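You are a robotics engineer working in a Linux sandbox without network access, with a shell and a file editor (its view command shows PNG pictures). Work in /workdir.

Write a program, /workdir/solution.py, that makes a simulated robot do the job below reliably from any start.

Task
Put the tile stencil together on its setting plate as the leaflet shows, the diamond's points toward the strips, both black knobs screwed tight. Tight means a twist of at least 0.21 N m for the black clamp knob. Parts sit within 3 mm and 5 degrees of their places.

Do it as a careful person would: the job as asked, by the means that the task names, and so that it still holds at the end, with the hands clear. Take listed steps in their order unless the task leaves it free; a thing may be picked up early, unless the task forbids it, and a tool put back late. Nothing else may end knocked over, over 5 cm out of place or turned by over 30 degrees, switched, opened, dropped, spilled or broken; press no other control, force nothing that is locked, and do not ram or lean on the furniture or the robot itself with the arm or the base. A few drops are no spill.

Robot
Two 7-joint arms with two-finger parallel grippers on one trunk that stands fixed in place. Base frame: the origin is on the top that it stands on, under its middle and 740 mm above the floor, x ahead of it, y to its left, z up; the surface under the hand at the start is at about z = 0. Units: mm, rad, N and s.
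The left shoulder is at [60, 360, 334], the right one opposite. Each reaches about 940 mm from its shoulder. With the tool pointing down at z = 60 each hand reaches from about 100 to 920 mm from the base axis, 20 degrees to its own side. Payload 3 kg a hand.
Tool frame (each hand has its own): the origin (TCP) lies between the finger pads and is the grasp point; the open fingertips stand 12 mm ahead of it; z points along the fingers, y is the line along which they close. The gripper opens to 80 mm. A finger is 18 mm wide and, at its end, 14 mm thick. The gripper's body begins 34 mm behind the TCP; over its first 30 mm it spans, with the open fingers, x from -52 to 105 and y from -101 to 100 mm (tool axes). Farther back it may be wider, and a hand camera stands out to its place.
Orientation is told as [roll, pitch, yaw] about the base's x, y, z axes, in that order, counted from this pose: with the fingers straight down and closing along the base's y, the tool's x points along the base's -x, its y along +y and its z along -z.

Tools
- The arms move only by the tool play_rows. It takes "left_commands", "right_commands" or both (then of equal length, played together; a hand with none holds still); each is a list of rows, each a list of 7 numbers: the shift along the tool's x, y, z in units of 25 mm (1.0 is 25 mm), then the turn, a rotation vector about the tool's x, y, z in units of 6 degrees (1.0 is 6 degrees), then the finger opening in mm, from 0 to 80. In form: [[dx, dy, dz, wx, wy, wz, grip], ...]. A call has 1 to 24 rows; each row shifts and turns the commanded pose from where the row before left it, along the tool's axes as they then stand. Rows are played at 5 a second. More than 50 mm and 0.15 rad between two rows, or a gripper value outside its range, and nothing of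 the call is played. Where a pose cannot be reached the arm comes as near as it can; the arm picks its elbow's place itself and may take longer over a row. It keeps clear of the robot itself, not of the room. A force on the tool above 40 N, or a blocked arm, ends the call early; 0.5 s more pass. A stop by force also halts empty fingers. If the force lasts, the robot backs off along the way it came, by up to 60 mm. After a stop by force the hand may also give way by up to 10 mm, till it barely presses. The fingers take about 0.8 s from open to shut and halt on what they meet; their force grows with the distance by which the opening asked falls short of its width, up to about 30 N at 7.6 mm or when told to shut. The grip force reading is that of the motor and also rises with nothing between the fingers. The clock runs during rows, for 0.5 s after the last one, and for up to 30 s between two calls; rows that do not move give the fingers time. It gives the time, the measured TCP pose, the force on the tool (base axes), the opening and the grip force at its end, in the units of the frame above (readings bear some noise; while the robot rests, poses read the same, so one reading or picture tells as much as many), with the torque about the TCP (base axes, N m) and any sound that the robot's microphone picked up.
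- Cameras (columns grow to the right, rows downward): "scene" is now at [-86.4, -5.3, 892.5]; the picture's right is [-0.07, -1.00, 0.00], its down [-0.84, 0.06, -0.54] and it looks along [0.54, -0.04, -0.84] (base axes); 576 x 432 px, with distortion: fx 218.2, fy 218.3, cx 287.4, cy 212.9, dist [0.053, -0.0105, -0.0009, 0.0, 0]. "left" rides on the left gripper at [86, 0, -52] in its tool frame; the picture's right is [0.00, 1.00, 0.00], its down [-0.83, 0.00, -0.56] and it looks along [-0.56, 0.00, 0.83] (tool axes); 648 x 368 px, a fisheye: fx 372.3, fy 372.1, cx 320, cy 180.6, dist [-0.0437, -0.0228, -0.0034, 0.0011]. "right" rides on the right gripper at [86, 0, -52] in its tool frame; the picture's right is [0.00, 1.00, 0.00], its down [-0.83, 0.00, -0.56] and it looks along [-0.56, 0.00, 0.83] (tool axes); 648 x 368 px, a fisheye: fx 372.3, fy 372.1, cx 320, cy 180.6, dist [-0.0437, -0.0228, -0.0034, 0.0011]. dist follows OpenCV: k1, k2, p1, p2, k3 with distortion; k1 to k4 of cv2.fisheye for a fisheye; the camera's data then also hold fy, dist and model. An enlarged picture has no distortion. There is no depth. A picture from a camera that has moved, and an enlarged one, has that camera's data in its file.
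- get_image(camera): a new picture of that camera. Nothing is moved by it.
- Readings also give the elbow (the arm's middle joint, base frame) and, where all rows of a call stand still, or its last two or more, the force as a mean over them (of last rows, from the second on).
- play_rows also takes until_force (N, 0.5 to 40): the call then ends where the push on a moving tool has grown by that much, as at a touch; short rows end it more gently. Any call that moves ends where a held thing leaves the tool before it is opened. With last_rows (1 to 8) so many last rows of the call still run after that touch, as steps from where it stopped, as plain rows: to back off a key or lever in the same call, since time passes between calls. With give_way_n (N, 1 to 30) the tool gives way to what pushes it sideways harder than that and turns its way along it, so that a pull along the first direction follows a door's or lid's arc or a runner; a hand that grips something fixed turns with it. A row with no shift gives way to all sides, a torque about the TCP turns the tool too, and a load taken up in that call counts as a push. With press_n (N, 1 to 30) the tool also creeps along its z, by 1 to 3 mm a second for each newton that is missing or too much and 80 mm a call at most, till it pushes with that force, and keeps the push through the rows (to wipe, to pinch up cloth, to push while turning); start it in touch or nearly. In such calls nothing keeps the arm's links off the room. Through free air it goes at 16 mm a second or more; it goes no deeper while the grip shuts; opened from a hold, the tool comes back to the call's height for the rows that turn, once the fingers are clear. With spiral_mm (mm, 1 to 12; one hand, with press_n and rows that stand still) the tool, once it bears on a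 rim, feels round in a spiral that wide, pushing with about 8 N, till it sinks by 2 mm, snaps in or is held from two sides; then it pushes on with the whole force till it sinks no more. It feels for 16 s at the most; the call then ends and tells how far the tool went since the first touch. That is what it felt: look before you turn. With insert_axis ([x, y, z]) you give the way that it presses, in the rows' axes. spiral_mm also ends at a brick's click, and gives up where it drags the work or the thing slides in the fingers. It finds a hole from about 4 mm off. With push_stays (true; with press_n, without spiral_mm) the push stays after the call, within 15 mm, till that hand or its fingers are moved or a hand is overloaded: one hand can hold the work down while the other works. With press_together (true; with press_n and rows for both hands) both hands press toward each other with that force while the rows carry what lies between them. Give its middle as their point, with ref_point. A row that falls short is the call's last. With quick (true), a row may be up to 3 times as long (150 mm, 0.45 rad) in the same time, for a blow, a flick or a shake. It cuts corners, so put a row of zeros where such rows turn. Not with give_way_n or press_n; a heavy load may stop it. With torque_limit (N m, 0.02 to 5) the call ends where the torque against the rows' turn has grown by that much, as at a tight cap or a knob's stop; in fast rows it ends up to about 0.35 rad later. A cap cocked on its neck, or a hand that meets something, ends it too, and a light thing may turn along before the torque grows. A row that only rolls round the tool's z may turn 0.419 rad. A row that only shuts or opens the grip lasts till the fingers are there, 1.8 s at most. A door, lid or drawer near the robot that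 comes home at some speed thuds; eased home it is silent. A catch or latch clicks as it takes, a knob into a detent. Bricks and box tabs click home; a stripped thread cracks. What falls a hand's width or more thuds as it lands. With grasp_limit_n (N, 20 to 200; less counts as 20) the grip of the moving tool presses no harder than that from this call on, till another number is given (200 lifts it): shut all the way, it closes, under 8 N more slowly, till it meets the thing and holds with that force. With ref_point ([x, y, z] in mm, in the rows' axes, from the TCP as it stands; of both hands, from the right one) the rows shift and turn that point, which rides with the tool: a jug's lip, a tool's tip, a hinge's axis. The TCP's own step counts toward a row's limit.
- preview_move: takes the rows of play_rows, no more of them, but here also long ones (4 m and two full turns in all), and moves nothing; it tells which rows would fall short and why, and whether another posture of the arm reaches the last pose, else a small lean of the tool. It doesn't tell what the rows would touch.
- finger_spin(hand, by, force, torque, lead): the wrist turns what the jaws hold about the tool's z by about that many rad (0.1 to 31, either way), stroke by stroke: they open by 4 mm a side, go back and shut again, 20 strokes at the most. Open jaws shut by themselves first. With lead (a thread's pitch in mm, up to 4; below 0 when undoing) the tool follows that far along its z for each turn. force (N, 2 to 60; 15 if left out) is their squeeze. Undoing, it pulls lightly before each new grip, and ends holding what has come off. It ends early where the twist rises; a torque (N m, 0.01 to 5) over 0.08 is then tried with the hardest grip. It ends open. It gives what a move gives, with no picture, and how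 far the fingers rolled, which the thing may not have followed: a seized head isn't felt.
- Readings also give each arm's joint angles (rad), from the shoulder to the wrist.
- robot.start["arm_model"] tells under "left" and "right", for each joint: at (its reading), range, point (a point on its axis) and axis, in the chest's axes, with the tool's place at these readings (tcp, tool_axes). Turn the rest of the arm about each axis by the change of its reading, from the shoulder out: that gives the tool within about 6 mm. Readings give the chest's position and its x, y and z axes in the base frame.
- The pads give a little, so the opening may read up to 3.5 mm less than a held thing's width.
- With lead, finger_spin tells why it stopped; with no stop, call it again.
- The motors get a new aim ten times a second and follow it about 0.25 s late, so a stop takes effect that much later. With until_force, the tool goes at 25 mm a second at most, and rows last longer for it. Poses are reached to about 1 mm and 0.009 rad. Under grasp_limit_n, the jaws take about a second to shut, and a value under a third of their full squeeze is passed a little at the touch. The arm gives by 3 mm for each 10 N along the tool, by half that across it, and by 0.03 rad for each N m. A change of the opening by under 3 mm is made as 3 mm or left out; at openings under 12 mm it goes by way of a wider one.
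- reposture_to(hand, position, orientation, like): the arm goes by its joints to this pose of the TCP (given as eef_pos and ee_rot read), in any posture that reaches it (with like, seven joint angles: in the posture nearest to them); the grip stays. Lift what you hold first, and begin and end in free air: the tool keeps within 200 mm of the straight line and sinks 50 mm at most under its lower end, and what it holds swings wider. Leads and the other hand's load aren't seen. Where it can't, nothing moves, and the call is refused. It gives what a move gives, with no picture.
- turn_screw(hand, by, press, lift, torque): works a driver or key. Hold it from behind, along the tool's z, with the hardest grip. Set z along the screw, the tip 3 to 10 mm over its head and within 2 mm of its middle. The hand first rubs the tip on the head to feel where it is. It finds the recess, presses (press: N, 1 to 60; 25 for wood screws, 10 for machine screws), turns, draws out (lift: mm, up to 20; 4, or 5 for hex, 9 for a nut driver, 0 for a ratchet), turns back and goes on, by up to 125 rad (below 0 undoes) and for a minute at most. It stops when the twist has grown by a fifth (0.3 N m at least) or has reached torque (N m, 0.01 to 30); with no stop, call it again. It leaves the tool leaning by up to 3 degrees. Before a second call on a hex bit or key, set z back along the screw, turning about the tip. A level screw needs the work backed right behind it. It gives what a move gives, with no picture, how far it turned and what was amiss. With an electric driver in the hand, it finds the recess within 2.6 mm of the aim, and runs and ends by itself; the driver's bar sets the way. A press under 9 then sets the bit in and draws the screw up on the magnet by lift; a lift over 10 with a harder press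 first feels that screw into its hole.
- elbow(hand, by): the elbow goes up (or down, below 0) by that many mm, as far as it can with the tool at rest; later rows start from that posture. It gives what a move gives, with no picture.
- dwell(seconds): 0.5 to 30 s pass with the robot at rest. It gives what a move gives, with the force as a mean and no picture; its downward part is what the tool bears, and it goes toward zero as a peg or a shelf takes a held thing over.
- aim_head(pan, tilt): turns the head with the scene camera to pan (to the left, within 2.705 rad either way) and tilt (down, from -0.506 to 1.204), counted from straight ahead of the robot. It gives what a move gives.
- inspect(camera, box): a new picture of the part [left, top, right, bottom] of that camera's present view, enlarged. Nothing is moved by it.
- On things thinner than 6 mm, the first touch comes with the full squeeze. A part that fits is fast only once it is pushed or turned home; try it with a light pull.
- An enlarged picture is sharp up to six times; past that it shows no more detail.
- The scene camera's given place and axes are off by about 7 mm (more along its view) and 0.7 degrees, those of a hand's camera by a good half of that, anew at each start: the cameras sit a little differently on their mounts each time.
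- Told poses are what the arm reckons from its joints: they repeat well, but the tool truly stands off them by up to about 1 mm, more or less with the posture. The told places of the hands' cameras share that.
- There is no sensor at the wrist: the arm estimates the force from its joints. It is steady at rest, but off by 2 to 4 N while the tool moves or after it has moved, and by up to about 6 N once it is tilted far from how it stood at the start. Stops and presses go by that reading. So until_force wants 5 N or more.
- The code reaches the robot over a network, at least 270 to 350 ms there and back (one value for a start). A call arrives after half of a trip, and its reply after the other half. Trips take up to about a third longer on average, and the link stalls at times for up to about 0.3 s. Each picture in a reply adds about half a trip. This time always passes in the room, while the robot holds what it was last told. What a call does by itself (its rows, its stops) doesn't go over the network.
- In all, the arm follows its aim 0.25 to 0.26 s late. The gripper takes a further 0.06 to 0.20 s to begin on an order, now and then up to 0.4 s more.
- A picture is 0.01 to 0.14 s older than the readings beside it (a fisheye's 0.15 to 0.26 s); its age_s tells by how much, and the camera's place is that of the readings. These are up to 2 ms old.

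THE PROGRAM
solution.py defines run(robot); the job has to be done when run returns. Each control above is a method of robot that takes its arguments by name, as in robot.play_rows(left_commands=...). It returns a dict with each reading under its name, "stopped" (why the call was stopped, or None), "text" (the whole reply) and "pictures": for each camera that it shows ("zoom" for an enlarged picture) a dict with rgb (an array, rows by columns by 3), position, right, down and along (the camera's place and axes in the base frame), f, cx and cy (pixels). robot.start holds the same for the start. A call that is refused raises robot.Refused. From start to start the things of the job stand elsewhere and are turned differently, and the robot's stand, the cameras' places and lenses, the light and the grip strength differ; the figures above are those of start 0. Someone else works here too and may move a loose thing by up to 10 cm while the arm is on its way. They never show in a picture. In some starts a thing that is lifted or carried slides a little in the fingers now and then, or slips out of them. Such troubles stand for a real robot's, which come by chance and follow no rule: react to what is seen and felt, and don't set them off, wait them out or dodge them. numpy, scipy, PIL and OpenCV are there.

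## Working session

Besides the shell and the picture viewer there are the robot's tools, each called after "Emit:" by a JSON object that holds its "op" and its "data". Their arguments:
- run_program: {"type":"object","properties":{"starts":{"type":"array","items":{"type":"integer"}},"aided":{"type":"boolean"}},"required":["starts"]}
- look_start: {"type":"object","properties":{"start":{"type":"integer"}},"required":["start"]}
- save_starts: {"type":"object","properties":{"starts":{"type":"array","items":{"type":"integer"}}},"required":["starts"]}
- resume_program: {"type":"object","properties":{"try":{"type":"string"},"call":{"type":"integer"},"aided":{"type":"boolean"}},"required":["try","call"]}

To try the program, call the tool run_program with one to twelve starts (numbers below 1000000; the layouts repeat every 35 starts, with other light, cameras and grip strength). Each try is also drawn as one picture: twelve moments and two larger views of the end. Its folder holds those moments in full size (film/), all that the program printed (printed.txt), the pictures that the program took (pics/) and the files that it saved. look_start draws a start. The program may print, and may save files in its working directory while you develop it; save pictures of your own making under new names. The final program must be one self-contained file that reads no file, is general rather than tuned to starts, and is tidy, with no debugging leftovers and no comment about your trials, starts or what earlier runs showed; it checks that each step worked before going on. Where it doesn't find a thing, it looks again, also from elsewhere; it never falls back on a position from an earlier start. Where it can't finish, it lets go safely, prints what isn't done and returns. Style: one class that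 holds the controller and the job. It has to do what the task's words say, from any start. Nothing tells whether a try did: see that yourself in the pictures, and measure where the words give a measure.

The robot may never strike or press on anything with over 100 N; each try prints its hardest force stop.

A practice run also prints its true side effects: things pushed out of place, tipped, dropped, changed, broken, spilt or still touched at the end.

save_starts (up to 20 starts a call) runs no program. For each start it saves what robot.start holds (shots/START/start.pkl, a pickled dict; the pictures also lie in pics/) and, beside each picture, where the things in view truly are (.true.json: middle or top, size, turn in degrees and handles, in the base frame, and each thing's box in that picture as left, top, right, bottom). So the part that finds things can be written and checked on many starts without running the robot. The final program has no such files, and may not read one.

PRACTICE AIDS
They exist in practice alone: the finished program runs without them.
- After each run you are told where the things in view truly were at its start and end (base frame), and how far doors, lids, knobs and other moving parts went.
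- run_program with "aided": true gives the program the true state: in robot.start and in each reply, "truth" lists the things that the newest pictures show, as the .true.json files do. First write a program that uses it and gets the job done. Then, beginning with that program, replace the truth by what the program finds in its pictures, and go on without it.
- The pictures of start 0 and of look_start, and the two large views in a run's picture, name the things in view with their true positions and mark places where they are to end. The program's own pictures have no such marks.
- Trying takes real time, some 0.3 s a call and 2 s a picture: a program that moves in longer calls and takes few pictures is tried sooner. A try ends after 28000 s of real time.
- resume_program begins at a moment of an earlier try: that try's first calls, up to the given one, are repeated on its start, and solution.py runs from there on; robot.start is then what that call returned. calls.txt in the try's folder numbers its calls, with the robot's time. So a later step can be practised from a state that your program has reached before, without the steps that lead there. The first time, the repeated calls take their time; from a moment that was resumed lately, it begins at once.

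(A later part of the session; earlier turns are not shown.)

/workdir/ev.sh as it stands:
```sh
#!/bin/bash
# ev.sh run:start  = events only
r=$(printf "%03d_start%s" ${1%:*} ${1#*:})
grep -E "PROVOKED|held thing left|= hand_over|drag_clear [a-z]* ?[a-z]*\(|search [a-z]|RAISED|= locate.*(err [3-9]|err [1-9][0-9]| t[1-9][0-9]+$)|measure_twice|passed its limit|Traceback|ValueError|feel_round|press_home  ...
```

Emit:
{"op": "run_program", "data": {"starts": [74,75,76,77], "aided": true}}

```text
start 74: the program ran to its end; ended at 1312 s after 587 calls; force stops 1, the hardest at 40 N; side effects: none; picture: runs/023_start74/film.png
truly, at the start (base frame, mm): setting plate middle [353.0, 150.0, 19.0], turned -90.0 degrees; stencil frame middle [434.0, -206.0, 31.0], turned 172.0 degrees; brass strip middle [248.0, 415.0, 23.0], turned -90.0 degrees; copper strip middle [303.0, 415.0, 23.0], turned -90.0 degrees; brass strip middle [413.0, 415.0, 23.0], turned -90.0 degrees; copper strip middle [358.0, 415.0, 23.0], turned -90.0 degrees; brass ring middle [299.0, 3.0, 23.0], turned -113.0 degrees; brass ring middle [272.0, -96.0, 23.0], turned 50.0 degrees; brass ring middle [178.0, -14.0, 19.0], turned -168.0 degrees; brass ring middle [171.0, -99.0, 18.0], turned -21.0 degrees; copper diamond middle [176.0, -178.0, 18.0], turned -86.0 degrees; stencil handle middle [559.0, 472.0, 25.0], turned -107.0 degrees; black clamp knob middle [262.0, -193.0, 22.0], turned -72.0 degrees; black clamp knob middle [158.0, -262.0, 10.0], turned -134.0 degrees; stencil leaflet middle [635.0, 150.0, 133.0], turned -90.0 degrees; stencil ware board middle [353.0, 150.0, 10.0], turned -90.0 degrees
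truly, at the end (base frame, mm): setting plate middle [353.0, 150.0, 19.0], turned -90.0 degrees; stencil frame middle [353.0, 150.0, 37.0], turned -91.0 degrees; brass strip middle [377.0, 150.0, 29.0], turned 89.0 degrees; copper strip middle [353.0, 126.0, 29.0], turned 180.0 degrees; brass strip middle [329.0, 150.0, 29.0], turned -91.0 degrees; copper strip middle [353.0, 174.0, 29.0], turned 0.0 degrees; brass ring middle [305.0, 102.0, 29.0], turned -54.0 degrees; brass ring middle [402.0, 199.0, 29.0], turned 75.0 degrees; brass ring middle [401.0, 101.0, 29.0], turned 177.0 degrees; brass ring middle [305.0, 199.0, 29.0], turned -50.0 degrees; copper diamond middle [353.0, 150.0, 29.0], turned -135.0 degrees; stencil handle middle [354.0, 150.0, 65.0], turned -90.0 degrees; black clamp knob middle [354.0, 238.0, 53.0], turned -99.0 degrees; black clamp knob middle [352.0, 62.0, 53.0], turned -29.0 degrees
Setback: the ring did not go home

start 75: the program ran to its end; ended at 1253 s after 565 calls; force stops 0; side effects: none; picture: runs/023_start75/film.png
truly, at the start (base frame, mm): setting plate middle [397.0, 19.0, 19.0], turned 11.0 degrees; stencil frame middle [428.0, -215.0, 31.0], turned -90.0 degrees; brass strip middle [248.0, 315.0, 23.0], turned -90.0 degrees; copper strip middle [303.0, 315.0, 23.0], turned -90.0 degrees; brass strip middle [413.0, 315.0, 23.0], turned -90.0 degrees; copper strip middle [358.0, 315.0, 23.0], turned -90.0 degrees; brass ring middle [232.0, -98.0, 23.0], turned 161.0 degrees; brass ring middle [227.0, -183.0, 23.0], turned -65.0 degrees; brass ring middle [153.0, -197.0, 11.0], turned -132.0 degrees; brass ring middle [143.0, -99.0, 11.0], turned -153.0 degrees; copper diamond middle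 [295.0, -265.0, 23.0], turned 150.0 degrees; stencil handle middle [475.0, 392.0, 37.0], turned 107.0 degrees; black clamp knob middle [171.0, -265.0, 10.0], turned 102.0 degrees; black clamp knob middle [218.0, -274.0, 22.0], turned 12.0 degrees; stencil leaflet middle [635.0, 50.0, 133.0], turned -90.0 degrees; stencil ware board middle [353.0, 50.0, 10.0], turned -90.0 degrees
truly, at the end (base frame, mm): setting plate middle [396.0, 20.0, 19.0], turned 11.0 degrees; stencil frame middle [396.0, 20.0, 37.0], turned -80.0 degrees; brass strip middle [420.0, 25.0, 29.0], turned -80.0 degrees; copper strip middle [401.0, -3.0, 29.0], turned -170.0 degrees; brass strip middle [373.0, 16.0, 29.0], turned -80.0 degrees; copper strip middle [392.0, 44.0, 29.0], turned -170.0 degrees; brass ring middle [339.0, 59.0, 29.0], turned 111.0 degrees; brass ring middle [358.0, -36.0, 29.0], turned -80.0 degrees; brass ring middle [452.0, -18.0, 29.0], turned 22.0 degrees; brass ring middle [435.0, 77.0, 29.0], turned -145.0 degrees; copper diamond middle [396.0, 20.0, 29.0], turned 146.0 degrees; stencil handle middle [396.0, 20.0, 65.0], turned 100.0 degrees; black clamp knob middle [412.0, -66.0, 53.0], turned -125.0 degrees; black clamp knob middle [381.0, 107.0, 53.0], turned 112.0 degrees

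start 76: the program ran to its end; ended at 1415 s after 666 calls; force stops 0; side effects: none; picture: runs/023_start76/film.png
truly, at the start (base frame, mm): setting plate middle [355.0, 162.0, 19.0], turned 83.0 degrees; stencil frame middle [412.0, -172.0, 31.0], turned 177.0 degrees; brass strip middle [248.0, 415.0, 23.0], turned -90.0 degrees; copper strip middle [303.0, 415.0, 23.0], turned -90.0 degrees; brass strip middle [413.0, 415.0, 23.0], turned -90.0 degrees; copper strip middle [358.0, 415.0, 23.0], turned -90.0 degrees; brass ring middle [303.0, -20.0, 23.0], turned -90.0 degrees; brass ring middle [178.0, -7.0, 19.0], turned 90.0 degrees; brass ring middle [145.0, -105.0, 11.0], turned -84.0 degrees; brass ring middle [236.0, -75.0, 23.0], turned 23.0 degrees; copper diamond middle [211.0, -143.0, 23.0], turned -81.0 degrees; stencil handle middle [545.0, 427.0, 34.0], turned -177.0 degrees; black clamp knob middle [132.0, -168.0, 10.0], turned 117.0 degrees; black clamp knob middle [266.0, -177.0, 22.0], turned 119.0 degrees; stencil leaflet middle [638.0, 150.0, 133.0], turned -88.0 degrees; stencil ware board middle [353.0, 150.0, 10.0], turned -90.0 degrees
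truly, at the end (base frame, mm): setting plate middle [356.0, 162.0, 19.0], turned 82.0 degrees; stencil frame middle [356.0, 161.0, 37.0], turned -98.0 degrees; brass strip middle [379.0, 158.0, 29.0], turned 82.0 degrees; copper strip middle [352.0, 138.0, 29.0], turned 172.0 degrees; brass strip middle [332.0, 164.0, 29.0], turned -98.0 degrees; copper strip middle [359.0, 185.0, 29.0], turned -8.0 degrees; brass ring middle [314.0, 216.0, 29.0], turned -42.0 degrees; brass ring middle [398.0, 108.0, 29.0], turned -112.0 degrees; brass ring middle [302.0, 120.0, 29.0], turned 134.0 degrees; brass ring middle [410.0, 203.0, 29.0], turned 79.0 degrees; copper diamond middle [356.0, 162.0, 29.0], turned -53.0 degrees; stencil handle middle [356.0, 162.0, 65.0], turned -98.0 degrees; black clamp knob middle [344.0, 74.0, 53.0], turned 151.0 degrees; black clamp knob middle [368.0, 249.0, 53.0], turned 70.0 degrees
Setback: the brass strip would not go in
Setback: the fingers missed the ring

start 77: the program ran to its end; ended at 1365 s after 606 calls; force stops 0; side effects: none; picture: runs/023_start77/film.png
truly, at the start (base frame, mm): setting plate middle [330.0, 61.0, 19.0], turned 11.0 degrees; stencil frame middle [430.0, -194.0, 31.0], turned -93.0 degrees; brass strip middle [248.0, 315.0, 23.0], turned -90.0 degrees; copper strip middle [303.0, 315.0, 23.0], turned -90.0 degrees; brass strip middle [413.0, 315.0, 23.0], turned -90.0 degrees; copper strip middle [358.0, 315.0, 23.0], turned -90.0 degrees; brass ring middle [293.0, -191.0, 23.0], turned -8.0 degrees; brass ring middle [140.0, -87.0, 11.0], turned -12.0 degrees; brass ring middle [166.0, -164.0, 11.0], turned 171.0 degrees; brass ring middle [231.0, -192.0, 23.0], turned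 -90.0 degrees; copper diamond middle [293.0, -253.0, 23.0], turned -89.0 degrees; stencil handle middle [478.0, 315.0, 37.0], turned -90.0 degrees; black clamp knob middle [208.0, -275.0, 22.0], turned -48.0 degrees; black clamp knob middle [278.0, -309.0, 22.0], turned 5.0 degrees; stencil leaflet middle [638.0, 32.0, 133.0], turned -92.0 degrees; stencil ware board middle [353.0, 50.0, 10.0], turned -90.0 degrees
truly, at the end (base frame, mm): setting plate middle [330.0, 62.0, 19.0], turned 11.0 degrees; stencil frame middle [330.0, 62.0, 37.0], turned -80.0 degrees; brass strip middle [353.0, 67.0, 29.0], turned -80.0 degrees; copper strip middle [326.0, 86.0, 29.0], turned 10.0 degrees; brass strip middle [306.0, 58.0, 29.0], turned -80.0 degrees; copper strip middle [334.0, 38.0, 29.0], turned -170.0 degrees; brass ring middle [274.0, 101.0, 29.0], turned -49.0 degrees; brass ring middle [369.0, 118.0, 29.0], turned -31.0 degrees; brass ring middle [386.0, 23.0, 29.0], turned -22.0 degrees; brass ring middle [292.0, 5.0, 29.0], turned -98.0 degrees; copper diamond middle [330.0, 62.0, 29.0], turned 145.0 degrees; stencil handle middle [329.0, 63.0, 65.0], turned -80.0 degrees; black clamp knob middle [345.0, -25.0, 53.0], turned 59.0 degrees; black clamp knob middle [315.0, 149.0, 53.0], turned 2.0 degrees
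Setback: the handle did not go home
Setback: the knob did not go home
Setback: the knob did not go home
```

```bash
cd /workdir && grep -h GAUGE runs/023_start7*/log.txt | cut -c1-330; for s in 74 75 76 77; do echo == $s; W=150 ./ev.sh 23:$s; done
```

```text
1221.9 ## GAUGE 0.00@-95 0.24@-95 0.25@-95 0.14@-96 0.23@-96 0.25@-96 0.30@-96 0.21@-97 0.23@-97 0.28@-97 0.32@-97 0.24@-98 0.26@-98 0.22@-98 0.17@-98 0.22@-98 0.27@-98 0.18@-99 0.21@-99 0.28@-99 0.35@-99 0.19@-99
1298.3 ## GAUGE 0.00@-19 0.14@-20 0.16@-20 0.20@-21 0.22@-21 0.26@-22 0.17@-22 0.17@-23 0.20@-23 0.32@-24 0.30@-24 0.31@-25 0.36@-25 0.28@-26 0.31@-26 0.24@-27 0.34@-27 0.29@-27 0.31@-28 0.27@-28 0.35@-29 0.39@-29
1177.1 ## GAUGE 0.00@125 0.19@125 0.16@124 0.16@124 0.25@123 0.28@122 0.23@121 -0.01@121 0.25@120 0.13@120 0.17@119 0.20@119 0.19@118 0.27@117 0.19@117 0.19@116 0.29@115 0.25@115 0.33@114 0.13@114 0.12@113 0.23@113
1238.5 ## GAUGE 0.00@-112 0.29@-112 0.49@-113 0.42@-113 0.49@-114 0.54@-115 0.43@-115 0.44@-116 0.51@-117 0.47@-117 0.49@-118 0.52@-118 0.44@-119 0.43@-120 0.49@-120 0.54@-121 0.57@-122 0.69@-122 0.41@-123 0.59@-124 0.66@-124 0.58@-125
1323.6 ## GAUGE 0.00@78 0.23@78 0.19@77 0.24@77 0.27@76 0.23@76 0.28@75 0.30@75 0.19@75 0.30@74 0.17@74 0.16@73 0.23@73 0.22@73 0.23@72 0.26@72 0.16@72 0.25@71 0.24@71 0.33@71 0.25@71 0.31@70
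1401.5 ## GAUGE 0.00@162 0.21@161 0.21@160 0.20@160 0.19@159 0.18@159 0.25@158 0.23@158 0.21@157 0.25@157 0.29@156 0.29@156 0.37@155 0.24@155 0.21@154 0.39@154 0.31@153 0.33@153 0.23@152 0.27@152 0.29@152 0.18@151
1272.9 ## GAUGE 0.00@3 0.20@3 0.09@3 0.10@3 0.05@3 0.08@2 -0.02@2 0.08@2 0.07@2 0.07@2 0.04@2 0.04@2 0.10@2 0.07@2 0.13@2 0.04@2 0.06@2 0.00@2 0.01@2 0.01@2 0.07@2 0.03@2
1351.3 ## GAUGE 0.00@71 0.29@70 0.25@70 0.21@69 0.29@69 0.24@68 0.27@67 0.19@67 0.27@66 0.29@66 0.17@65 0.18@64 0.03@64 0.16@63 0.09@63 0.23@62 0.31@62 0.18@61 0.11@61 0.27@60 0.32@60 0.25@60
== 74
 152 ## PROVOKED plate belief (281,141,12 y5 t0)
 524 install ('the ring did not go home')
 534 measure_twice score 0.76 (401,103,17 y90 t0)
 806 # 392 finger_spin the force on the tool passed its limit at 40 N (the readings are from after the stop)
 847 tighten knob(354,238,44 y10 t0) (354,238,44 y15 t0)
== 75
 147 ## PROVOKED plate belief (438,77,12 y17 t0)
== 76
 145 ## PROVOKED plate belief (427,155,12 y0 t0)
 334 feel_round left (378,163,40 y82 t178) -> 8.04 
 351 feel_round left (378,162,40 y82 t178) -> 7.76 
 369 feel_round left (378,164,40 y82 t178) -> 7.29 
 371 insert ('the B would not go in')
 526 take ('the fingers missed the ring')
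== 77
 161 ## PROVOKED plate belief (296,49,12 y4 t0)
 332 feel_round right (331,84,41 y10 t179) -> -0.79 
 551 measure_twice score 0.73 (166,-164,0 y-8 t0)
 678 install ('the handle did not go home')
 686 measure_twice score 0.43 (331,60,39 y-79 t0)
 924 install ('the knob did not go home')
 954 measure_twice score 0.55 (314,147,43 y92 t0)
1182 install ('the knob did not go home')
1191 measure_twice score 0.60 (346,-25,44 y102 t0)
```

```bash
cd /workdir && grep -n "finger_spin" runs/023_start75/log.txt | cut -c1-700; grep "look.*call" runs/023_start75/log.txt | tail -2 | cut -c1-120; awk '$2>1090 && $2<1135' runs/023_start75/calls.txt; tail -12 runs/023_start75/log.txt | cut -c1-200
```

```text
592: 698.6     # 401 finger_spin None |  [('fingers rolled', 20.42), ('strokes', 7)]
593: 764.9     # 402 finger_spin None |  [('fingers rolled', 15.708), ('strokes', 6)]
594: 827.5     # 403 finger_spin the twist at the wrist rose to the torque asked for |  [('fingers rolled', 2.182), ('strokes', 3)]
656: 933.8     # 447 finger_spin None |  [('fingers rolled', 20.42), ('strokes', 7)]
657:1000.1     # 448 finger_spin None |  [('fingers rolled', 15.708), ('strokes', 6)]
658:1063.4     # 449 finger_spin the twist at the wrist rose to the torque asked for |  [('fingers rolled', 2.199), ('strokes', 3)]
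 931.3        look left -> view99 call 445 tool(414.7,-66.7,78.3 y175.6 t179.4) q[ 1.34  0.5  -0.43  2.18  0.38  0.54  0
1101.5      look left -> view100 call 455 tool(414.4,-66.9,144.0 y175.4 t179.2) q[ 0.6   0.31  0.28  2.2  -0.16  0.65  0
450 1091.5 s play_rows
451 1093.6 s play_rows
452 1094.0 s preview_move
453 1099.9 s play_rows
454 1101.5 s play_rows
455 1101.8 s get_image
456 1102.6 s preview_move
457 1106.3 s play_rows
458 1109.2 s reposture_to
459 1112.5 s reposture_to
460 1115.9 s reposture_to
461 1118.7 s reposture_to
462 1119.2 s preview_move
463 1122.7 s play_rows
464 1125.0 s play_rows
465 1126.9 s play_rows
466 1127.3 s get_image
467 1129.2 s play_rows
468 1129.6 s get_image
469 1131.4 s play_rows
470 1131.9 s get_image
471 1133.8 s play_rows
472 1134.2 s get_image
1101.5   = confirm  -> True  
1122.7  travel left (380.6,106.4,89.1 y180.0 t180.0) [(380.6,106.4,64.1 y180.0 t180.0)] -> True  
1125.0  feel left (380.6,106.4,64.1 y180.0 t180.0) -> 0.92 at(380.6,106.4,64.1 y180.0 t180.0) F[1.9, -1.9, 0.7] 
1126.9  set_grip left 0.00 -> 26.60  
1177.1 ## GAUGE 0.00@125 0.19@125 0.16@124 0.16@124 0.25@123 0.28@122 0.23@121 -0.01@121 0.25@120 0.13@120 0.17@119 0.20@119 0.19@118 0.27@117 0.19@117 0.19@116 0.29@115 0.25@115 0.33@114 0.13@114 0.1
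1178.8  set_grip left 45.00 -> 44.70  
1184.0  travel left (413.7,-66.4,88.9 y180.0 t180.0) [(413.7,-66.4,63.9 y180.0 t180.0)] -> True  
1186.4  feel left (413.7,-66.4,63.9 y180.0 t180.0) -> 1.15 at(413.7,-66.4,63.9 y180.0 t180.0) F[3.0, -1.7, 0.4] 
1188.0  set_grip left 0.00 -> 25.30  
1238.5 ## GAUGE 0.00@-112 0.29@-112 0.49@-113 0.42@-113 0.49@-114 0.54@-115 0.43@-115 0.44@-116 0.51@-117 0.47@-117 0.49@-118 0.52@-118 0.44@-119 0.43@-120 0.49@-120 0.54@-121 0.57@-122 0.69@-122 0.41
1240.6  set_grip left 45.00 -> 45.30  
1252.5 cpu 111.468374589
```

```bash
cd /workdir && cat > solution.py <<'E'
import numpy as np
SIGN=1
def run(robot):
    def rows(r,**k): return robot.play_rows(left_commands=r,**k)
    def mom(g,n=4): 
        r=[rows([[0]*6+[g]]*2) for _ in range(n)];return np.array([x['left_moment'][2] for x in r]),r[-1]
    def truth():
        t=robot.get_image(camera='left')['truth'];k=min((x for x in t if 'knob' in x['name']),key=lambda x:np.hypot(x['centre'][0]-380,x['centre'][1]-106))
        return k['yaw'],k['centre'][2],[x['yaw'] for x in t if 'plate' in x['name']],{a:b for a,b in k.items() if a not in('name','yaw','centre','box','size','tilt')}
    print(truth(),robot.start['left_joint angles'])
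    print('open',mom(45.,6)[0]);rows([[0]*7]*6);print('shut',mom(0.)[0])
    for i in range(22):
        r=rows([[0,0,0,0,0,SIGN*.5,0]]*2);m,r2=mom(0.,3)
        print(i,round(np.degrees(r['left_ee_rot'][2]),1),r['left_moment'][2],m,truth()[:3],r['left_opening'],r['stopped'],[l for l in r['text'].split('\n') if 'sound' in l])
    rows([[0]*6+[45.]]*6);print('open',mom(45.,6)[0]);print(r2['text'])
E
```

```text
(no output)
```

Emit:
{"op": "resume_program", "data": {"try": "023_start75", "call": 464, "aided": true}}

```text
start 75: the program ran to its end; ended at 1278 s after 129 calls; force stops 0; side effects: none; picture: runs/024_start75/film.png
truly, at the start (base frame, mm): setting plate middle [397.0, 19.0, 19.0], turned 11.0 degrees; stencil frame middle [428.0, -215.0, 31.0], turned -90.0 degrees; brass strip middle [248.0, 315.0, 23.0], turned -90.0 degrees; copper strip middle [303.0, 315.0, 23.0], turned -90.0 degrees; brass strip middle [413.0, 315.0, 23.0], turned -90.0 degrees; copper strip middle [358.0, 315.0, 23.0], turned -90.0 degrees; brass ring middle [232.0, -98.0, 23.0], turned 161.0 degrees; brass ring middle [227.0, -183.0, 23.0], turned -65.0 degrees; brass ring middle [153.0, -197.0, 11.0], turned -132.0 degrees; brass ring middle [143.0, -99.0, 11.0], turned -153.0 degrees; copper diamond middle [295.0, -265.0, 23.0], turned 150.0 degrees; stencil handle middle [475.0, 392.0, 37.0], turned 107.0 degrees; black clamp knob middle [171.0, -265.0, 10.0], turned 102.0 degrees; black clamp knob middle [218.0, -274.0, 22.0], turned 12.0 degrees; stencil leaflet middle [635.0, 50.0, 133.0], turned -90.0 degrees; stencil ware board middle [353.0, 50.0, 10.0], turned -90.0 degrees
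truly, at the end (base frame, mm): setting plate middle [396.0, 20.0, 19.0], turned 11.0 degrees; stencil frame middle [396.0, 20.0, 37.0], turned -80.0 degrees; brass strip middle [420.0, 24.0, 29.0], turned -80.0 degrees; copper strip middle [400.0, -4.0, 29.0], turned -170.0 degrees; brass strip middle [372.0, 15.0, 29.0], turned -80.0 degrees; copper strip middle [392.0, 43.0, 29.0], turned -170.0 degrees; brass ring middle [339.0, 58.0, 29.0], turned 111.0 degrees; brass ring middle [358.0, -37.0, 29.0], turned -80.0 degrees; brass ring middle [452.0, -18.0, 29.0], turned 22.0 degrees; brass ring middle [434.0, 76.0, 29.0], turned -145.0 degrees; copper diamond middle [396.0, 20.0, 29.0], turned 146.0 degrees; stencil handle middle [396.0, 20.0, 65.0], turned 100.0 degrees; black clamp knob middle [412.0, -67.0, 53.0], turned -112.0 degrees; black clamp knob middle [381.0, 106.0, 53.0], turned 89.0 degrees; stencil ware board middle [353.0, 50.0, 10.0], turned -90.0 degrees; stencil leaflet middle [651.0, 47.0, 133.0], turned -91.0 degrees
3.0]}) [0.415, 0.229, 0.209, 2.679, -0.195, 0.239, 0.812]
open [-0.09 -0.1  -0.09 -0.1  -0.1  -0.09]
shut [-0.04 -0.04 -0.08 -0.05]
0 -5.0 0.25 [-0.01 -0.02 -0.06] (119.0, 53.0, [11.0]) 26.6 None []
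1 -11.0 0.53 [0.37 0.26 0.28] (113.0, 53.0, [11.0]) 26.6 None []
2 -16.9 0.29 [0.07 0.06 0.02] (112.0, 53.0, [11.0]) 26.8 None []
3 -23.3 0.13 [-0.08 -0.13 -0.16] (112.0, 53.0, [11.0]) 27.1 None []
4 -29.8 0.15 [ 0.11 -0.04 -0.09] (112.0, 53.0, [11.0]) 26.8 None []
5 -35.8 0.1 [ 0.07 -0.06 -0.01] (111.0, 53.0, [11.0]) 26.4 None []
6 -42.0 -0.1 [-0.09 -0.14 -0.21] (112.0, 53.0, [11.0]) 25.5 None []
7 -46.9 0.61 [0.44 0.22 0.25] (110.0, 53.0, [11.0]) 25.3 None []
8 -52.7 0.47 [ 0.16  0.04 -0.05] (105.0, 53.0, [11.0]) 25.3 None []
9 -58.5 0.73 [0.41 0.33 0.2 ] (100.0, 53.0, [11.0]) 25.3 None []
10 -64.5 0.5 [ 0.28  0.02 -0.07] (95.0, 53.0, [11.0]) 25.3 None []
11 -70.6 0.46 [0.27 0.15 0.12] (94.0, 53.0, [11.0]) 26.2 None []
12 -76.8 0.52 [0.24 0.17 0.06] (93.0, 53.0, [11.0]) 26.6 None []
13 -83.2 0.49 [0.21 0.28 0.23] (93.0, 53.0, [11.0]) 27.1 None []
14 -89.5 0.33 [0.33 0.2  0.23] (93.0, 53.0, [11.0]) 27.1 None []
15 -95.4 0.18 [ 0.06 -0.06 -0.08] (93.0, 53.0, [11.0]) 26.8 None []
16 -101.8 -0.07 [-0.08 -0.13 -0.24] (93.0, 53.0, [11.0]) 26.2 None []
17 -107.8 -0.15 [-0.08 -0.18 -0.18] (93.0, 53.0, [11.0]) 25.3 None []
18 -112.4 0.68 [0.38 0.3  0.21] (92.0, 53.0, [11.0]) 25.3 None []
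19 -118.6 0.59 [0.36 0.27 0.19] (90.0, 53.0, [11.0]) 26.0 None []
20 -124.8 0.38 [0.16 0.22 0.03] (90.0, 53.0, [11.0]) 26.6 None []
21 -130.7 0.42 [0.3  0.26 0.18] (89.0, 53.0, [11.0]) 26.8 None []
open [-0.07 -0.07 -0.07 -0.07 -0.07 -0.07]
clock: 1267.0
left_eef_pos: [381.1, 107.1, 63.6]
left_ee_rot: [0.007, 0.0, -2.288]
left_ft_force: [4.9, -1.0, -0.3]
left_mean force: [4.78, -0.75, -0.37]
left_moment: [0.02, 0.16, 0.18]
left_opening: 26.8
left_grasp_force: 43.4
left_joint angles: [-0.068, 0.291, 0.609, 2.653, -0.602, 0.29, -1.185]
left_elbow: [218.2, 323.0, 617.0]
right_eef_pos: [-185.6, -608.8, 882.2]
right_ee_rot: [0.0, -0.513, -2.353]
right_ft_force: [-1.8, -1.9, -0.8]
right_mean force: [-1.97, -1.76, -0.77]
right_moment: [0.21, 0.16, -0.14]
right_opening: 80.1
right_grasp_force: 0.0
right_joint angles: [-2.217, -0.22, -0.077, 0.848, -0.049, 2.0, 0.024]
right_elbow: [47.9, -364.9, 660.2]
left joints allow a turn about the tool's z of: [2.793, -4.538]
chest position: [-0.0, -0.1, 334.0]
chest axes: [[1.0, 0.0, 0.0], [0.0, 1.0, 0.0], [0.0, 0.0, 1.0]]
head pan, tilt: [0.03, 1.082]
```

```bash
cd /workdir && cat > solution.py <<'E'
import numpy as np
def run(robot):
    def rows(r,**k): return robot.play_rows(left_commands=r,**k)
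    def truth():
        t=robot.get_image(camera='left')['truth'];k=min((x for x in t if 'knob' in x['name']),key=lambda x:np.hypot(x['centre'][0]-380,x['centre'][1]-106))
        return k['yaw']
    r=rows([[0,0,0,0,0,-2.2,45]]+[[0]*6+[45]]*2);z=r['left_moment'][2];print('zero',z,truth());rows([[0]*7]*6)
    for sign,n in ((-1,10),(1,22)):
        out=[]
        for i in range(n):
            r=rows([[0,0,0,0,0,sign*.75,0]]*2)
            out.append(f"{truth():.0f}:{r['left_moment'][2]-z:.2f}"+('' if r['left_opening']<25.6 else '*')+('!'+r['text'].split('sound')[1][:30] if 'sound' in r['text'] else ''))
        print(sign,*out)
    rows([[0]*6+[45.]]*6)
E
```

```text
(no output)
```

Emit:
{"op": "resume_program", "data": {"try": "023_start75", "call": 464, "aided": true}}

```text
start 75: the program ran to its end; ended at 1192 s after 68 calls; force stops 0; side effects: none; picture: runs/025_start75/film.png
truly, at the start (base frame, mm): setting plate middle [397.0, 19.0, 19.0], turned 11.0 degrees; stencil frame middle [428.0, -215.0, 31.0], turned -90.0 degrees; brass strip middle [248.0, 315.0, 23.0], turned -90.0 degrees; copper strip middle [303.0, 315.0, 23.0], turned -90.0 degrees; brass strip middle [413.0, 315.0, 23.0], turned -90.0 degrees; copper strip middle [358.0, 315.0, 23.0], turned -90.0 degrees; brass ring middle [232.0, -98.0, 23.0], turned 161.0 degrees; brass ring middle [227.0, -183.0, 23.0], turned -65.0 degrees; brass ring middle [153.0, -197.0, 11.0], turned -132.0 degrees; brass ring middle [143.0, -99.0, 11.0], turned -153.0 degrees; copper diamond middle [295.0, -265.0, 23.0], turned 150.0 degrees; stencil handle middle [475.0, 392.0, 37.0], turned 107.0 degrees; black clamp knob middle [171.0, -265.0, 10.0], turned 102.0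 degrees; black clamp knob middle [218.0, -274.0, 22.0], turned 12.0 degrees; stencil leaflet middle [635.0, 50.0, 133.0], turned -90.0 degrees; stencil ware board middle [353.0, 50.0, 10.0], turned -90.0 degrees
truly, at the end (base frame, mm): setting plate middle [396.0, 19.0, 19.0], turned 11.0 degrees; stencil frame middle [396.0, 19.0, 37.0], turned -80.0 degrees; brass strip middle [420.0, 24.0, 29.0], turned -79.0 degrees; copper strip middle [401.0, -4.0, 29.0], turned -169.0 degrees; brass strip middle [373.0, 15.0, 29.0], turned -79.0 degrees; copper strip middle [392.0, 43.0, 29.0], turned -169.0 degrees; brass ring middle [340.0, 58.0, 29.0], turned 111.0 degrees; brass ring middle [358.0, -37.0, 29.0], turned -79.0 degrees; brass ring middle [453.0, -18.0, 29.0], turned 23.0 degrees; brass ring middle [435.0, 76.0, 29.0], turned -145.0 degrees; copper diamond middle [396.0, 20.0, 29.0], turned 146.0 degrees; stencil handle middle [396.0, 20.0, 65.0], turned 101.0 degrees; black clamp knob middle [412.0, -67.0, 53.0], turned -112.0 degrees; black clamp knob middle [381.0, 106.0, 53.0], turned 94.0 degrees; stencil ware board middle [353.0, 50.0, 10.0], turned -90.0 degrees; stencil leaflet middle [651.0, 47.0, 133.0], turned -91.0 degrees
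zero -0.21 125.0
-1 134:-0.20 143:0.00 152:0.00 161:0.07 170:0.17 179:0.06 -171:-0.06 -163:-0.06 -154:-0.05 -145:-0.01
1 -154:-0.02 -163:0.04 -172:-0.16 179:0.00 170:-0.11 161:0.06 153:0.07 144:0.11 135:0.05 126:0.57 117:0.66 109:0.69 101:0.77 96:0.86* 96:0.62* 95:0.51* 95:0.20* 95:0.06 95:0.79 94:0.56* 94:0.37* 94:0.42*
```

```bash
cd /workdir && cat > solution.py <<'E'
import numpy as np
def run(robot):
    def rows(r,**k): return robot.play_rows(left_commands=r,**k)
    def truth():
        t=robot.get_image(camera='left')['truth'];k=min((x for x in t if 'knob' in x['name']),key=lambda x:np.hypot(x['centre'][0]-380,x['centre'][1]-106))
        return k['yaw']
    def roll(d,n=None):
        n=n or max(1,int(np.ceil(abs(d)/4.5)));return rows([[0,0,0,0,0,d/6/n,0]]*n)
    r=rows([[0,0,0,0,0,-2.2,45]]+[[0]*6+[45]]*2);print(truth());rows([[0]*7]*6)
    roll(-25)
    for d in (10,14,16,18,20,22,24,26,28,32,36,44):
        roll(5);z=roll(0)['left_moment'][2]
        a=roll(d-5)['left_moment'][2];ka=truth();b=roll(0)['left_moment'][2]
        c=roll(-3)['left_moment'][2];kc=truth();e=roll(-3)['left_moment'][2];ke=truth()
        roll(6-d)
        print(d,f'zero {z:.2f} | at {ka:.0f}: {a:.2f} later {b:.2f} | undo {kc:.0f}: {c:.2f}, {ke:.0f}: {e:.2f}')
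    rows([[0]*6+[45.]]*6)
E
```

```text
(no output)
```

Emit:
{"op": "resume_program", "data": {"try": "023_start75", "call": 464, "aided": true}}

```text
start 75: the program ran to its end; ended at 1267 s after 125 calls; force stops 0; side effects: none; picture: runs/026_start75/film.png
truly, at the start (base frame, mm): setting plate middle [397.0, 19.0, 19.0], turned 11.0 degrees; stencil frame middle [428.0, -215.0, 31.0], turned -90.0 degrees; brass strip middle [248.0, 315.0, 23.0], turned -90.0 degrees; copper strip middle [303.0, 315.0, 23.0], turned -90.0 degrees; brass strip middle [413.0, 315.0, 23.0], turned -90.0 degrees; copper strip middle [358.0, 315.0, 23.0], turned -90.0 degrees; brass ring middle [232.0, -98.0, 23.0], turned 161.0 degrees; brass ring middle [227.0, -183.0, 23.0], turned -65.0 degrees; brass ring middle [153.0, -197.0, 11.0], turned -132.0 degrees; brass ring middle [143.0, -99.0, 11.0], turned -153.0 degrees; copper diamond middle [295.0, -265.0, 23.0], turned 150.0 degrees; stencil handle middle [475.0, 392.0, 37.0], turned 107.0 degrees; black clamp knob middle [171.0, -265.0, 10.0], turned 102.0 degrees; black clamp knob middle [218.0, -274.0, 22.0], turned 12.0 degrees; stencil leaflet middle [635.0, 50.0, 133.0], turned -90.0 degrees; stencil ware board middle [353.0, 50.0, 10.0], turned -90.0 degrees
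truly, at the end (base frame, mm): setting plate middle [397.0, 20.0, 19.0], turned 11.0 degrees; stencil frame middle [397.0, 20.0, 37.0], turned -79.0 degrees; brass strip middle [420.0, 24.0, 29.0], turned -79.0 degrees; copper strip middle [401.0, -4.0, 29.0], turned -169.0 degrees; brass strip middle [373.0, 15.0, 29.0], turned -79.0 degrees; copper strip middle [392.0, 43.0, 29.0], turned -169.0 degrees; brass ring middle [340.0, 58.0, 29.0], turned 111.0 degrees; brass ring middle [358.0, -37.0, 29.0], turned -79.0 degrees; brass ring middle [453.0, -18.0, 29.0], turned 23.0 degrees; brass ring middle [435.0, 76.0, 29.0], turned -144.0 degrees; copper diamond middle [396.0, 20.0, 29.0], turned 145.0 degrees; stencil handle middle [396.0, 20.0, 65.0], turned 101.0 degrees; black clamp knob middle [414.0, -67.0, 53.0], turned -111.0 degrees; black clamp knob middle [380.0, 106.0, 53.0], turned 150.0 degrees; stencil ware board middle [353.0, 50.0, 10.0], turned -90.0 degrees; stencil leaflet middle [651.0, 47.0, 133.0], turned -91.0 degrees
125.0
10 zero -0.06 | at 141: 0.07 later -0.01 | undo 143: -0.41, 146: -0.44
14 zero -0.14 | at 136: -0.05 later -0.16 | undo 139: -0.14, 142: -0.24
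16 zero -0.07 | at 135: 0.02 later -0.15 | undo 137: -0.44, 140: -0.39
18 zero -0.11 | at 133: 0.11 later -0.14 | undo 135: -0.42, 138: -0.24
20 zero -0.16 | at 131: 0.03 later -0.05 | undo 133: -0.51, 136: -0.22
22 zero -0.08 | at 129: 0.03 later -0.14 | undo 131: -0.57, 134: -0.46
24 zero -0.11 | at 127: 0.34 later 0.15 | undo 129: -0.45, 132: -0.55
26 zero -0.13 | at 125: 0.24 later 0.09 | undo 127: -0.56, 130: -0.63
28 zero -0.20 | at 123: 0.15 later 0.15 | undo 125: -0.46, 128: -0.50
32 zero -0.02 | at 119: 0.05 later 0.01 | undo 121: -0.54, 124: -0.43
36 zero -0.14 | at 116: 0.40 later 0.21 | undo 117: -0.66, 120: -0.64
44 zero -0.26 | at 109: 0.30 later -0.03 | undo 109: -0.69, 111: -0.74
```

```bash
cd /workdir && cat > solution.py <<'E'
import numpy as np
np.set_printoptions(precision=2,suppress=True,linewidth=200)
def run(robot):
    def rows(r,**k): return robot.play_rows(left_commands=r,**k)
    def truth():
        t=robot.get_image(camera='left')['truth'];k=min((x for x in t if 'knob' in x['name']),key=lambda x:np.hypot(x['centre'][0]-380,x['centre'][1]-106))
        return k['yaw']
    def roll(d): return rows([[0,0,0,0,0,d/6,0]])
    r=rows([[0,0,0,0,0,-2.2,45]]+[[0]*6+[45]]*2);print(truth());rows([[0]*7]*6)
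    for i in range(9): roll(-6)
    A=[];B=[]
    for s in range(14):
        k0=truth();a=[roll(6) for i in range(13)];k1=truth();b=[roll(-6) for i in range(13)]
        A.append([x['left_moment'][2] for x in a]);B.append([x['left_moment'][2] for x in b]);print(k0,k1,round(np.degrees(a[-1]['left_ee_rot'][2])),a[-1]['left_ft_force'],end='; ')
    print();print('yaw  ',np.arange(173,95,-6.));print('tight',np.mean(A,0));print('sd   ',np.std(A,0))
    print('yaw  ',np.arange(179,101,-6.));print('undo ',np.mean(B,0)[::-1]);print('sd   ',np.std(B,0)[::-1])
    rows([[0]*6+[45.]]*6)
E
```

```text
(no output)
```

Emit:
{"op": "resume_program", "data": {"try": "023_start75", "call": 464, "aided": true}}

```text
start 75: the program ran to its end; ended at 1558 s after 405 calls; force stops 0; side effects: none; picture: runs/027_start75/film.png
truly, at the start (base frame, mm): setting plate middle [397.0, 19.0, 19.0], turned 11.0 degrees; stencil frame middle [428.0, -215.0, 31.0], turned -90.0 degrees; brass strip middle [248.0, 315.0, 23.0], turned -90.0 degrees; copper strip middle [303.0, 315.0, 23.0], turned -90.0 degrees; brass strip middle [413.0, 315.0, 23.0], turned -90.0 degrees; copper strip middle [358.0, 315.0, 23.0], turned -90.0 degrees; brass ring middle [232.0, -98.0, 23.0], turned 161.0 degrees; brass ring middle [227.0, -183.0, 23.0], turned -65.0 degrees; brass ring middle [153.0, -197.0, 11.0], turned -132.0 degrees; brass ring middle [143.0, -99.0, 11.0], turned -153.0 degrees; copper diamond middle [295.0, -265.0, 23.0], turned 150.0 degrees; stencil handle middle [475.0, 392.0, 37.0], turned 107.0 degrees; black clamp knob middle [171.0, -265.0, 10.0], turned 102.0 degrees; black clamp knob middle [218.0, -274.0, 22.0], turned 12.0 degrees; stencil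 leaflet middle [635.0, 50.0, 133.0], turned -90.0 degrees; stencil ware board middle [353.0, 50.0, 10.0], turned -90.0 degrees
truly, at the end (base frame, mm): setting plate middle [396.0, 20.0, 19.0], turned 11.0 degrees; stencil frame middle [397.0, 19.0, 37.0], turned -79.0 degrees; brass strip middle [420.0, 24.0, 29.0], turned -79.0 degrees; copper strip middle [401.0, -4.0, 29.0], turned -169.0 degrees; brass strip middle [373.0, 15.0, 29.0], turned -79.0 degrees; copper strip middle [392.0, 43.0, 29.0], turned -169.0 degrees; brass ring middle [339.0, 58.0, 29.0], turned 111.0 degrees; brass ring middle [358.0, -37.0, 29.0], turned -79.0 degrees; brass ring middle [452.0, -18.0, 29.0], turned 23.0 degrees; brass ring middle [434.0, 77.0, 29.0], turned -145.0 degrees; copper diamond middle [396.0, 20.0, 29.0], turned 145.0 degrees; stencil handle middle [396.0, 20.0, 65.0], turned 101.0 degrees; black clamp knob middle [413.0, -67.0, 53.0], turned -111.0 degrees; black clamp knob middle [380.0, 106.0, 54.0], turned 179.0 degrees; stencil ware board middle [353.0, 50.0, 10.0], turned -90.0 degrees; stencil leaflet middle [651.0, 47.0, 133.0], turned -91.0 degrees
125.0
179.0 104.0 -9 [3.5, -3.9, 0.9]; 179.0 104.0 -9 [2.4, -5.1, 0.1]; 179.0 104.0 -10 [0.3, 0.0, 2.7]; 179.0 105.0 -9 [1.6, -1.9, 1.0]; 179.0 105.0 -9 [6.1, -1.6, 0.3]; 179.0 105.0 -9 [1.8, -1.5, 1.5]; 178.0 105.0 -9 [5.7, -0.9, 0.2]; 179.0 104.0 -10 [2.8, -2.5, -0.3]; 179.0 105.0 -9 [4.2, -1.4, 0.0]; 179.0 104.0 -10 [6.6, -2.2, 0.7]; 178.0 105.0 -9 [5.9, -1.3, 0.0]; 179.0 104.0 -10 [4.1, -2.0, -1.0]; 179.0 104.0 -10 [4.6, -2.0, 0.6]; 178.0 104.0 -10 [1.5, -1.2, 0.2]; 
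yaw   [173. 167. 161. 155. 149. 143. 137. 131. 125. 119. 113. 107. 101.]
tight [-0.21 -0.16 -0.15 -0.15 -0.11 -0.02 -0.02  0.11  0.17  0.24  0.36  0.44  0.56]
sd    [0.07 0.09 0.08 0.07 0.1  0.09 0.09 0.08 0.08 0.12 0.1  0.08 0.11]
yaw   [179. 173. 167. 161. 155. 149. 143. 137. 131. 125. 119. 113. 107.]
undo  [-0.16 -0.21 -0.14 -0.24 -0.22 -0.28 -0.3  -0.35 -0.46 -0.6  -0.63 -0.78 -0.77]
sd    [0.06 0.06 0.09 0.08 0.07 0.1  0.11 0.09 0.1  0.08 0.1  0.1  0.09]
```

```bash
cd /workdir && cat > solution.py <<'E'
import numpy as np
def run(robot):
    def rows(r,**k): return robot.play_rows(left_commands=r,**k)
    def truth():
        t=robot.get_image(camera='left')['truth'];k=min((x for x in t if 'knob' in x['name']),key=lambda x:np.hypot(x['centre'][0]-380,x['centre'][1]-106))
        return k['yaw']
    rng=np.random.default_rng(1);z0=robot.start['left_eef_pos'][2];r=robot.start
    for T in [.35]*6+[.45]*6+[.55]*3:
        d=rng.uniform(70,130)
        a=np.degrees(r['left_ee_rot'][2]);n=int(abs(a+40)/20)+1
        r=rows([[0,0,0,0,0,(a+40)/6/n,40]]*n+[[0,0,(r['left_eef_pos'][2]-z0)/25,0,0,0,40]]);rows([[0]*7]*6);rows([[0,0,0,0,0,-d/6/10,0]]*10);r=rows([[0]*6+[36]]*4);out=[truth()]
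        for i in range(2):
            r=robot.finger_spin(hand='left',by=31,force=20,torque=T,lead=1.0);k=truth()
            out.append(f"{k:.0f} = {0.0135*(151-k):.2f} ({r['fingers rolled']:.2f},{r['strokes']},{'ok' if 'rose to the torque' in str(r['stopped']) else r['stopped']})")
        print(T,*out)
E
```

```text
(no output)
```

Emit:
{"op": "resume_program", "data": {"try": "023_start75", "call": 464, "aided": true}}

```text
start 75: the program ran to its end; ended at 2135 s after 135 calls; force stops 0; side effects: none; picture: runs/028_start75/film.png
truly, at the start (base frame, mm): setting plate middle [397.0, 19.0, 19.0], turned 11.0 degrees; stencil frame middle [428.0, -215.0, 31.0], turned -90.0 degrees; brass strip middle [248.0, 315.0, 23.0], turned -90.0 degrees; copper strip middle [303.0, 315.0, 23.0], turned -90.0 degrees; brass strip middle [413.0, 315.0, 23.0], turned -90.0 degrees; copper strip middle [358.0, 315.0, 23.0], turned -90.0 degrees; brass ring middle [232.0, -98.0, 23.0], turned 161.0 degrees; brass ring middle [227.0, -183.0, 23.0], turned -65.0 degrees; brass ring middle [153.0, -197.0, 11.0], turned -132.0 degrees; brass ring middle [143.0, -99.0, 11.0], turned -153.0 degrees; copper diamond middle [295.0, -265.0, 23.0], turned 150.0 degrees; stencil handle middle [475.0, 392.0, 37.0], turned 107.0 degrees; black clamp knob middle [171.0, -265.0, 10.0], turned 102.0 degrees; black clamp knob middle [218.0, -274.0, 22.0], turned 12.0 degrees; stencil leaflet middle [635.0, 50.0, 133.0], turned -90.0 degrees; stencil ware board middle [353.0, 50.0, 10.0], turned -90.0 degrees
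truly, at the end (base frame, mm): setting plate middle [402.0, 21.0, 19.0], turned 7.0 degrees; stencil frame middle [402.0, 21.0, 37.0], turned -83.0 degrees; brass strip middle [426.0, 24.0, 29.0], turned -83.0 degrees; copper strip middle [405.0, -3.0, 29.0], turned -173.0 degrees; brass strip middle [378.0, 18.0, 29.0], turned -83.0 degrees; copper strip middle [399.0, 45.0, 29.0], turned -173.0 degrees; brass ring middle [348.0, 63.0, 29.0], turned 108.0 degrees; brass ring middle [361.0, -33.0, 29.0], turned -83.0 degrees; brass ring middle [456.0, -20.0, 29.0], turned 19.0 degrees; brass ring middle [443.0, 75.0, 29.0], turned -148.0 degrees; copper diamond middle [402.0, 21.0, 29.0], turned 142.0 degrees; stencil handle middle [401.0, 21.0, 65.0], turned 97.0 degrees; black clamp knob middle [413.0, -67.0, 53.0], turned -115.0 degrees; black clamp knob middle [391.0, 108.0, 53.0], turned 111.0 degrees; stencil ware board middle [353.0, 50.0, 10.0], turned -90.0 degrees; stencil leaflet middle [651.0, 47.0, 133.0], turned -91.0 degrees
0.35 -141.0 124 = 0.36 (1.78,3,ok) 124 = 0.36 (0.02,2,ok)
0.35 -114.0 121 = 0.40 (2.34,3,ok) 120 = 0.42 (0.02,2,ok)
0.35 -163.0 122 = 0.39 (5.48,4,ok) 121 = 0.40 (0.65,2,ok)
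0.35 -114.0 122 = 0.39 (2.23,3,ok) 122 = 0.39 (0.02,2,ok)
0.35 -153.0 121 = 0.40 (2.53,3,ok) 121 = 0.40 (0.02,2,ok)
0.35 -146.0 123 = 0.38 (1.78,3,ok) 123 = 0.38 (0.02,2,ok)
0.45 -122.0 122 = 0.39 (2.97,3,ok) 118 = 0.45 (4.78,5,ok)
0.45 -148.0 118 = 0.45 (6.30,4,ok) 117 = 0.46 (3.33,4,ok)
0.45 -141.0 119 = 0.43 (1.73,4,ok) 117 = 0.46 (5.78,4,ok)
0.45 -172.0 115 = 0.49 (7.68,4,ok) 114 = 0.50 (2.60,3,ok)
0.45 -131.0 118 = 0.45 (2.22,3,ok) 115 = 0.49 (8.92,5,ok)
0.45 -144.0 119 = 0.43 (1.78,3,ok) 113 = 0.51 (7.92,6,ok)
0.55 -158.0 115 = 0.49 (6.28,4,ok) 111 = 0.54 (15.01,6,None)
0.55 -159.0 115 = 0.49 (6.93,5,ok) 111 = 0.54 (13.44,5,None)
0.55 -161.0 114 = 0.50 (2.92,3,ok) 111 = 0.54 (13.96,5,None)
```

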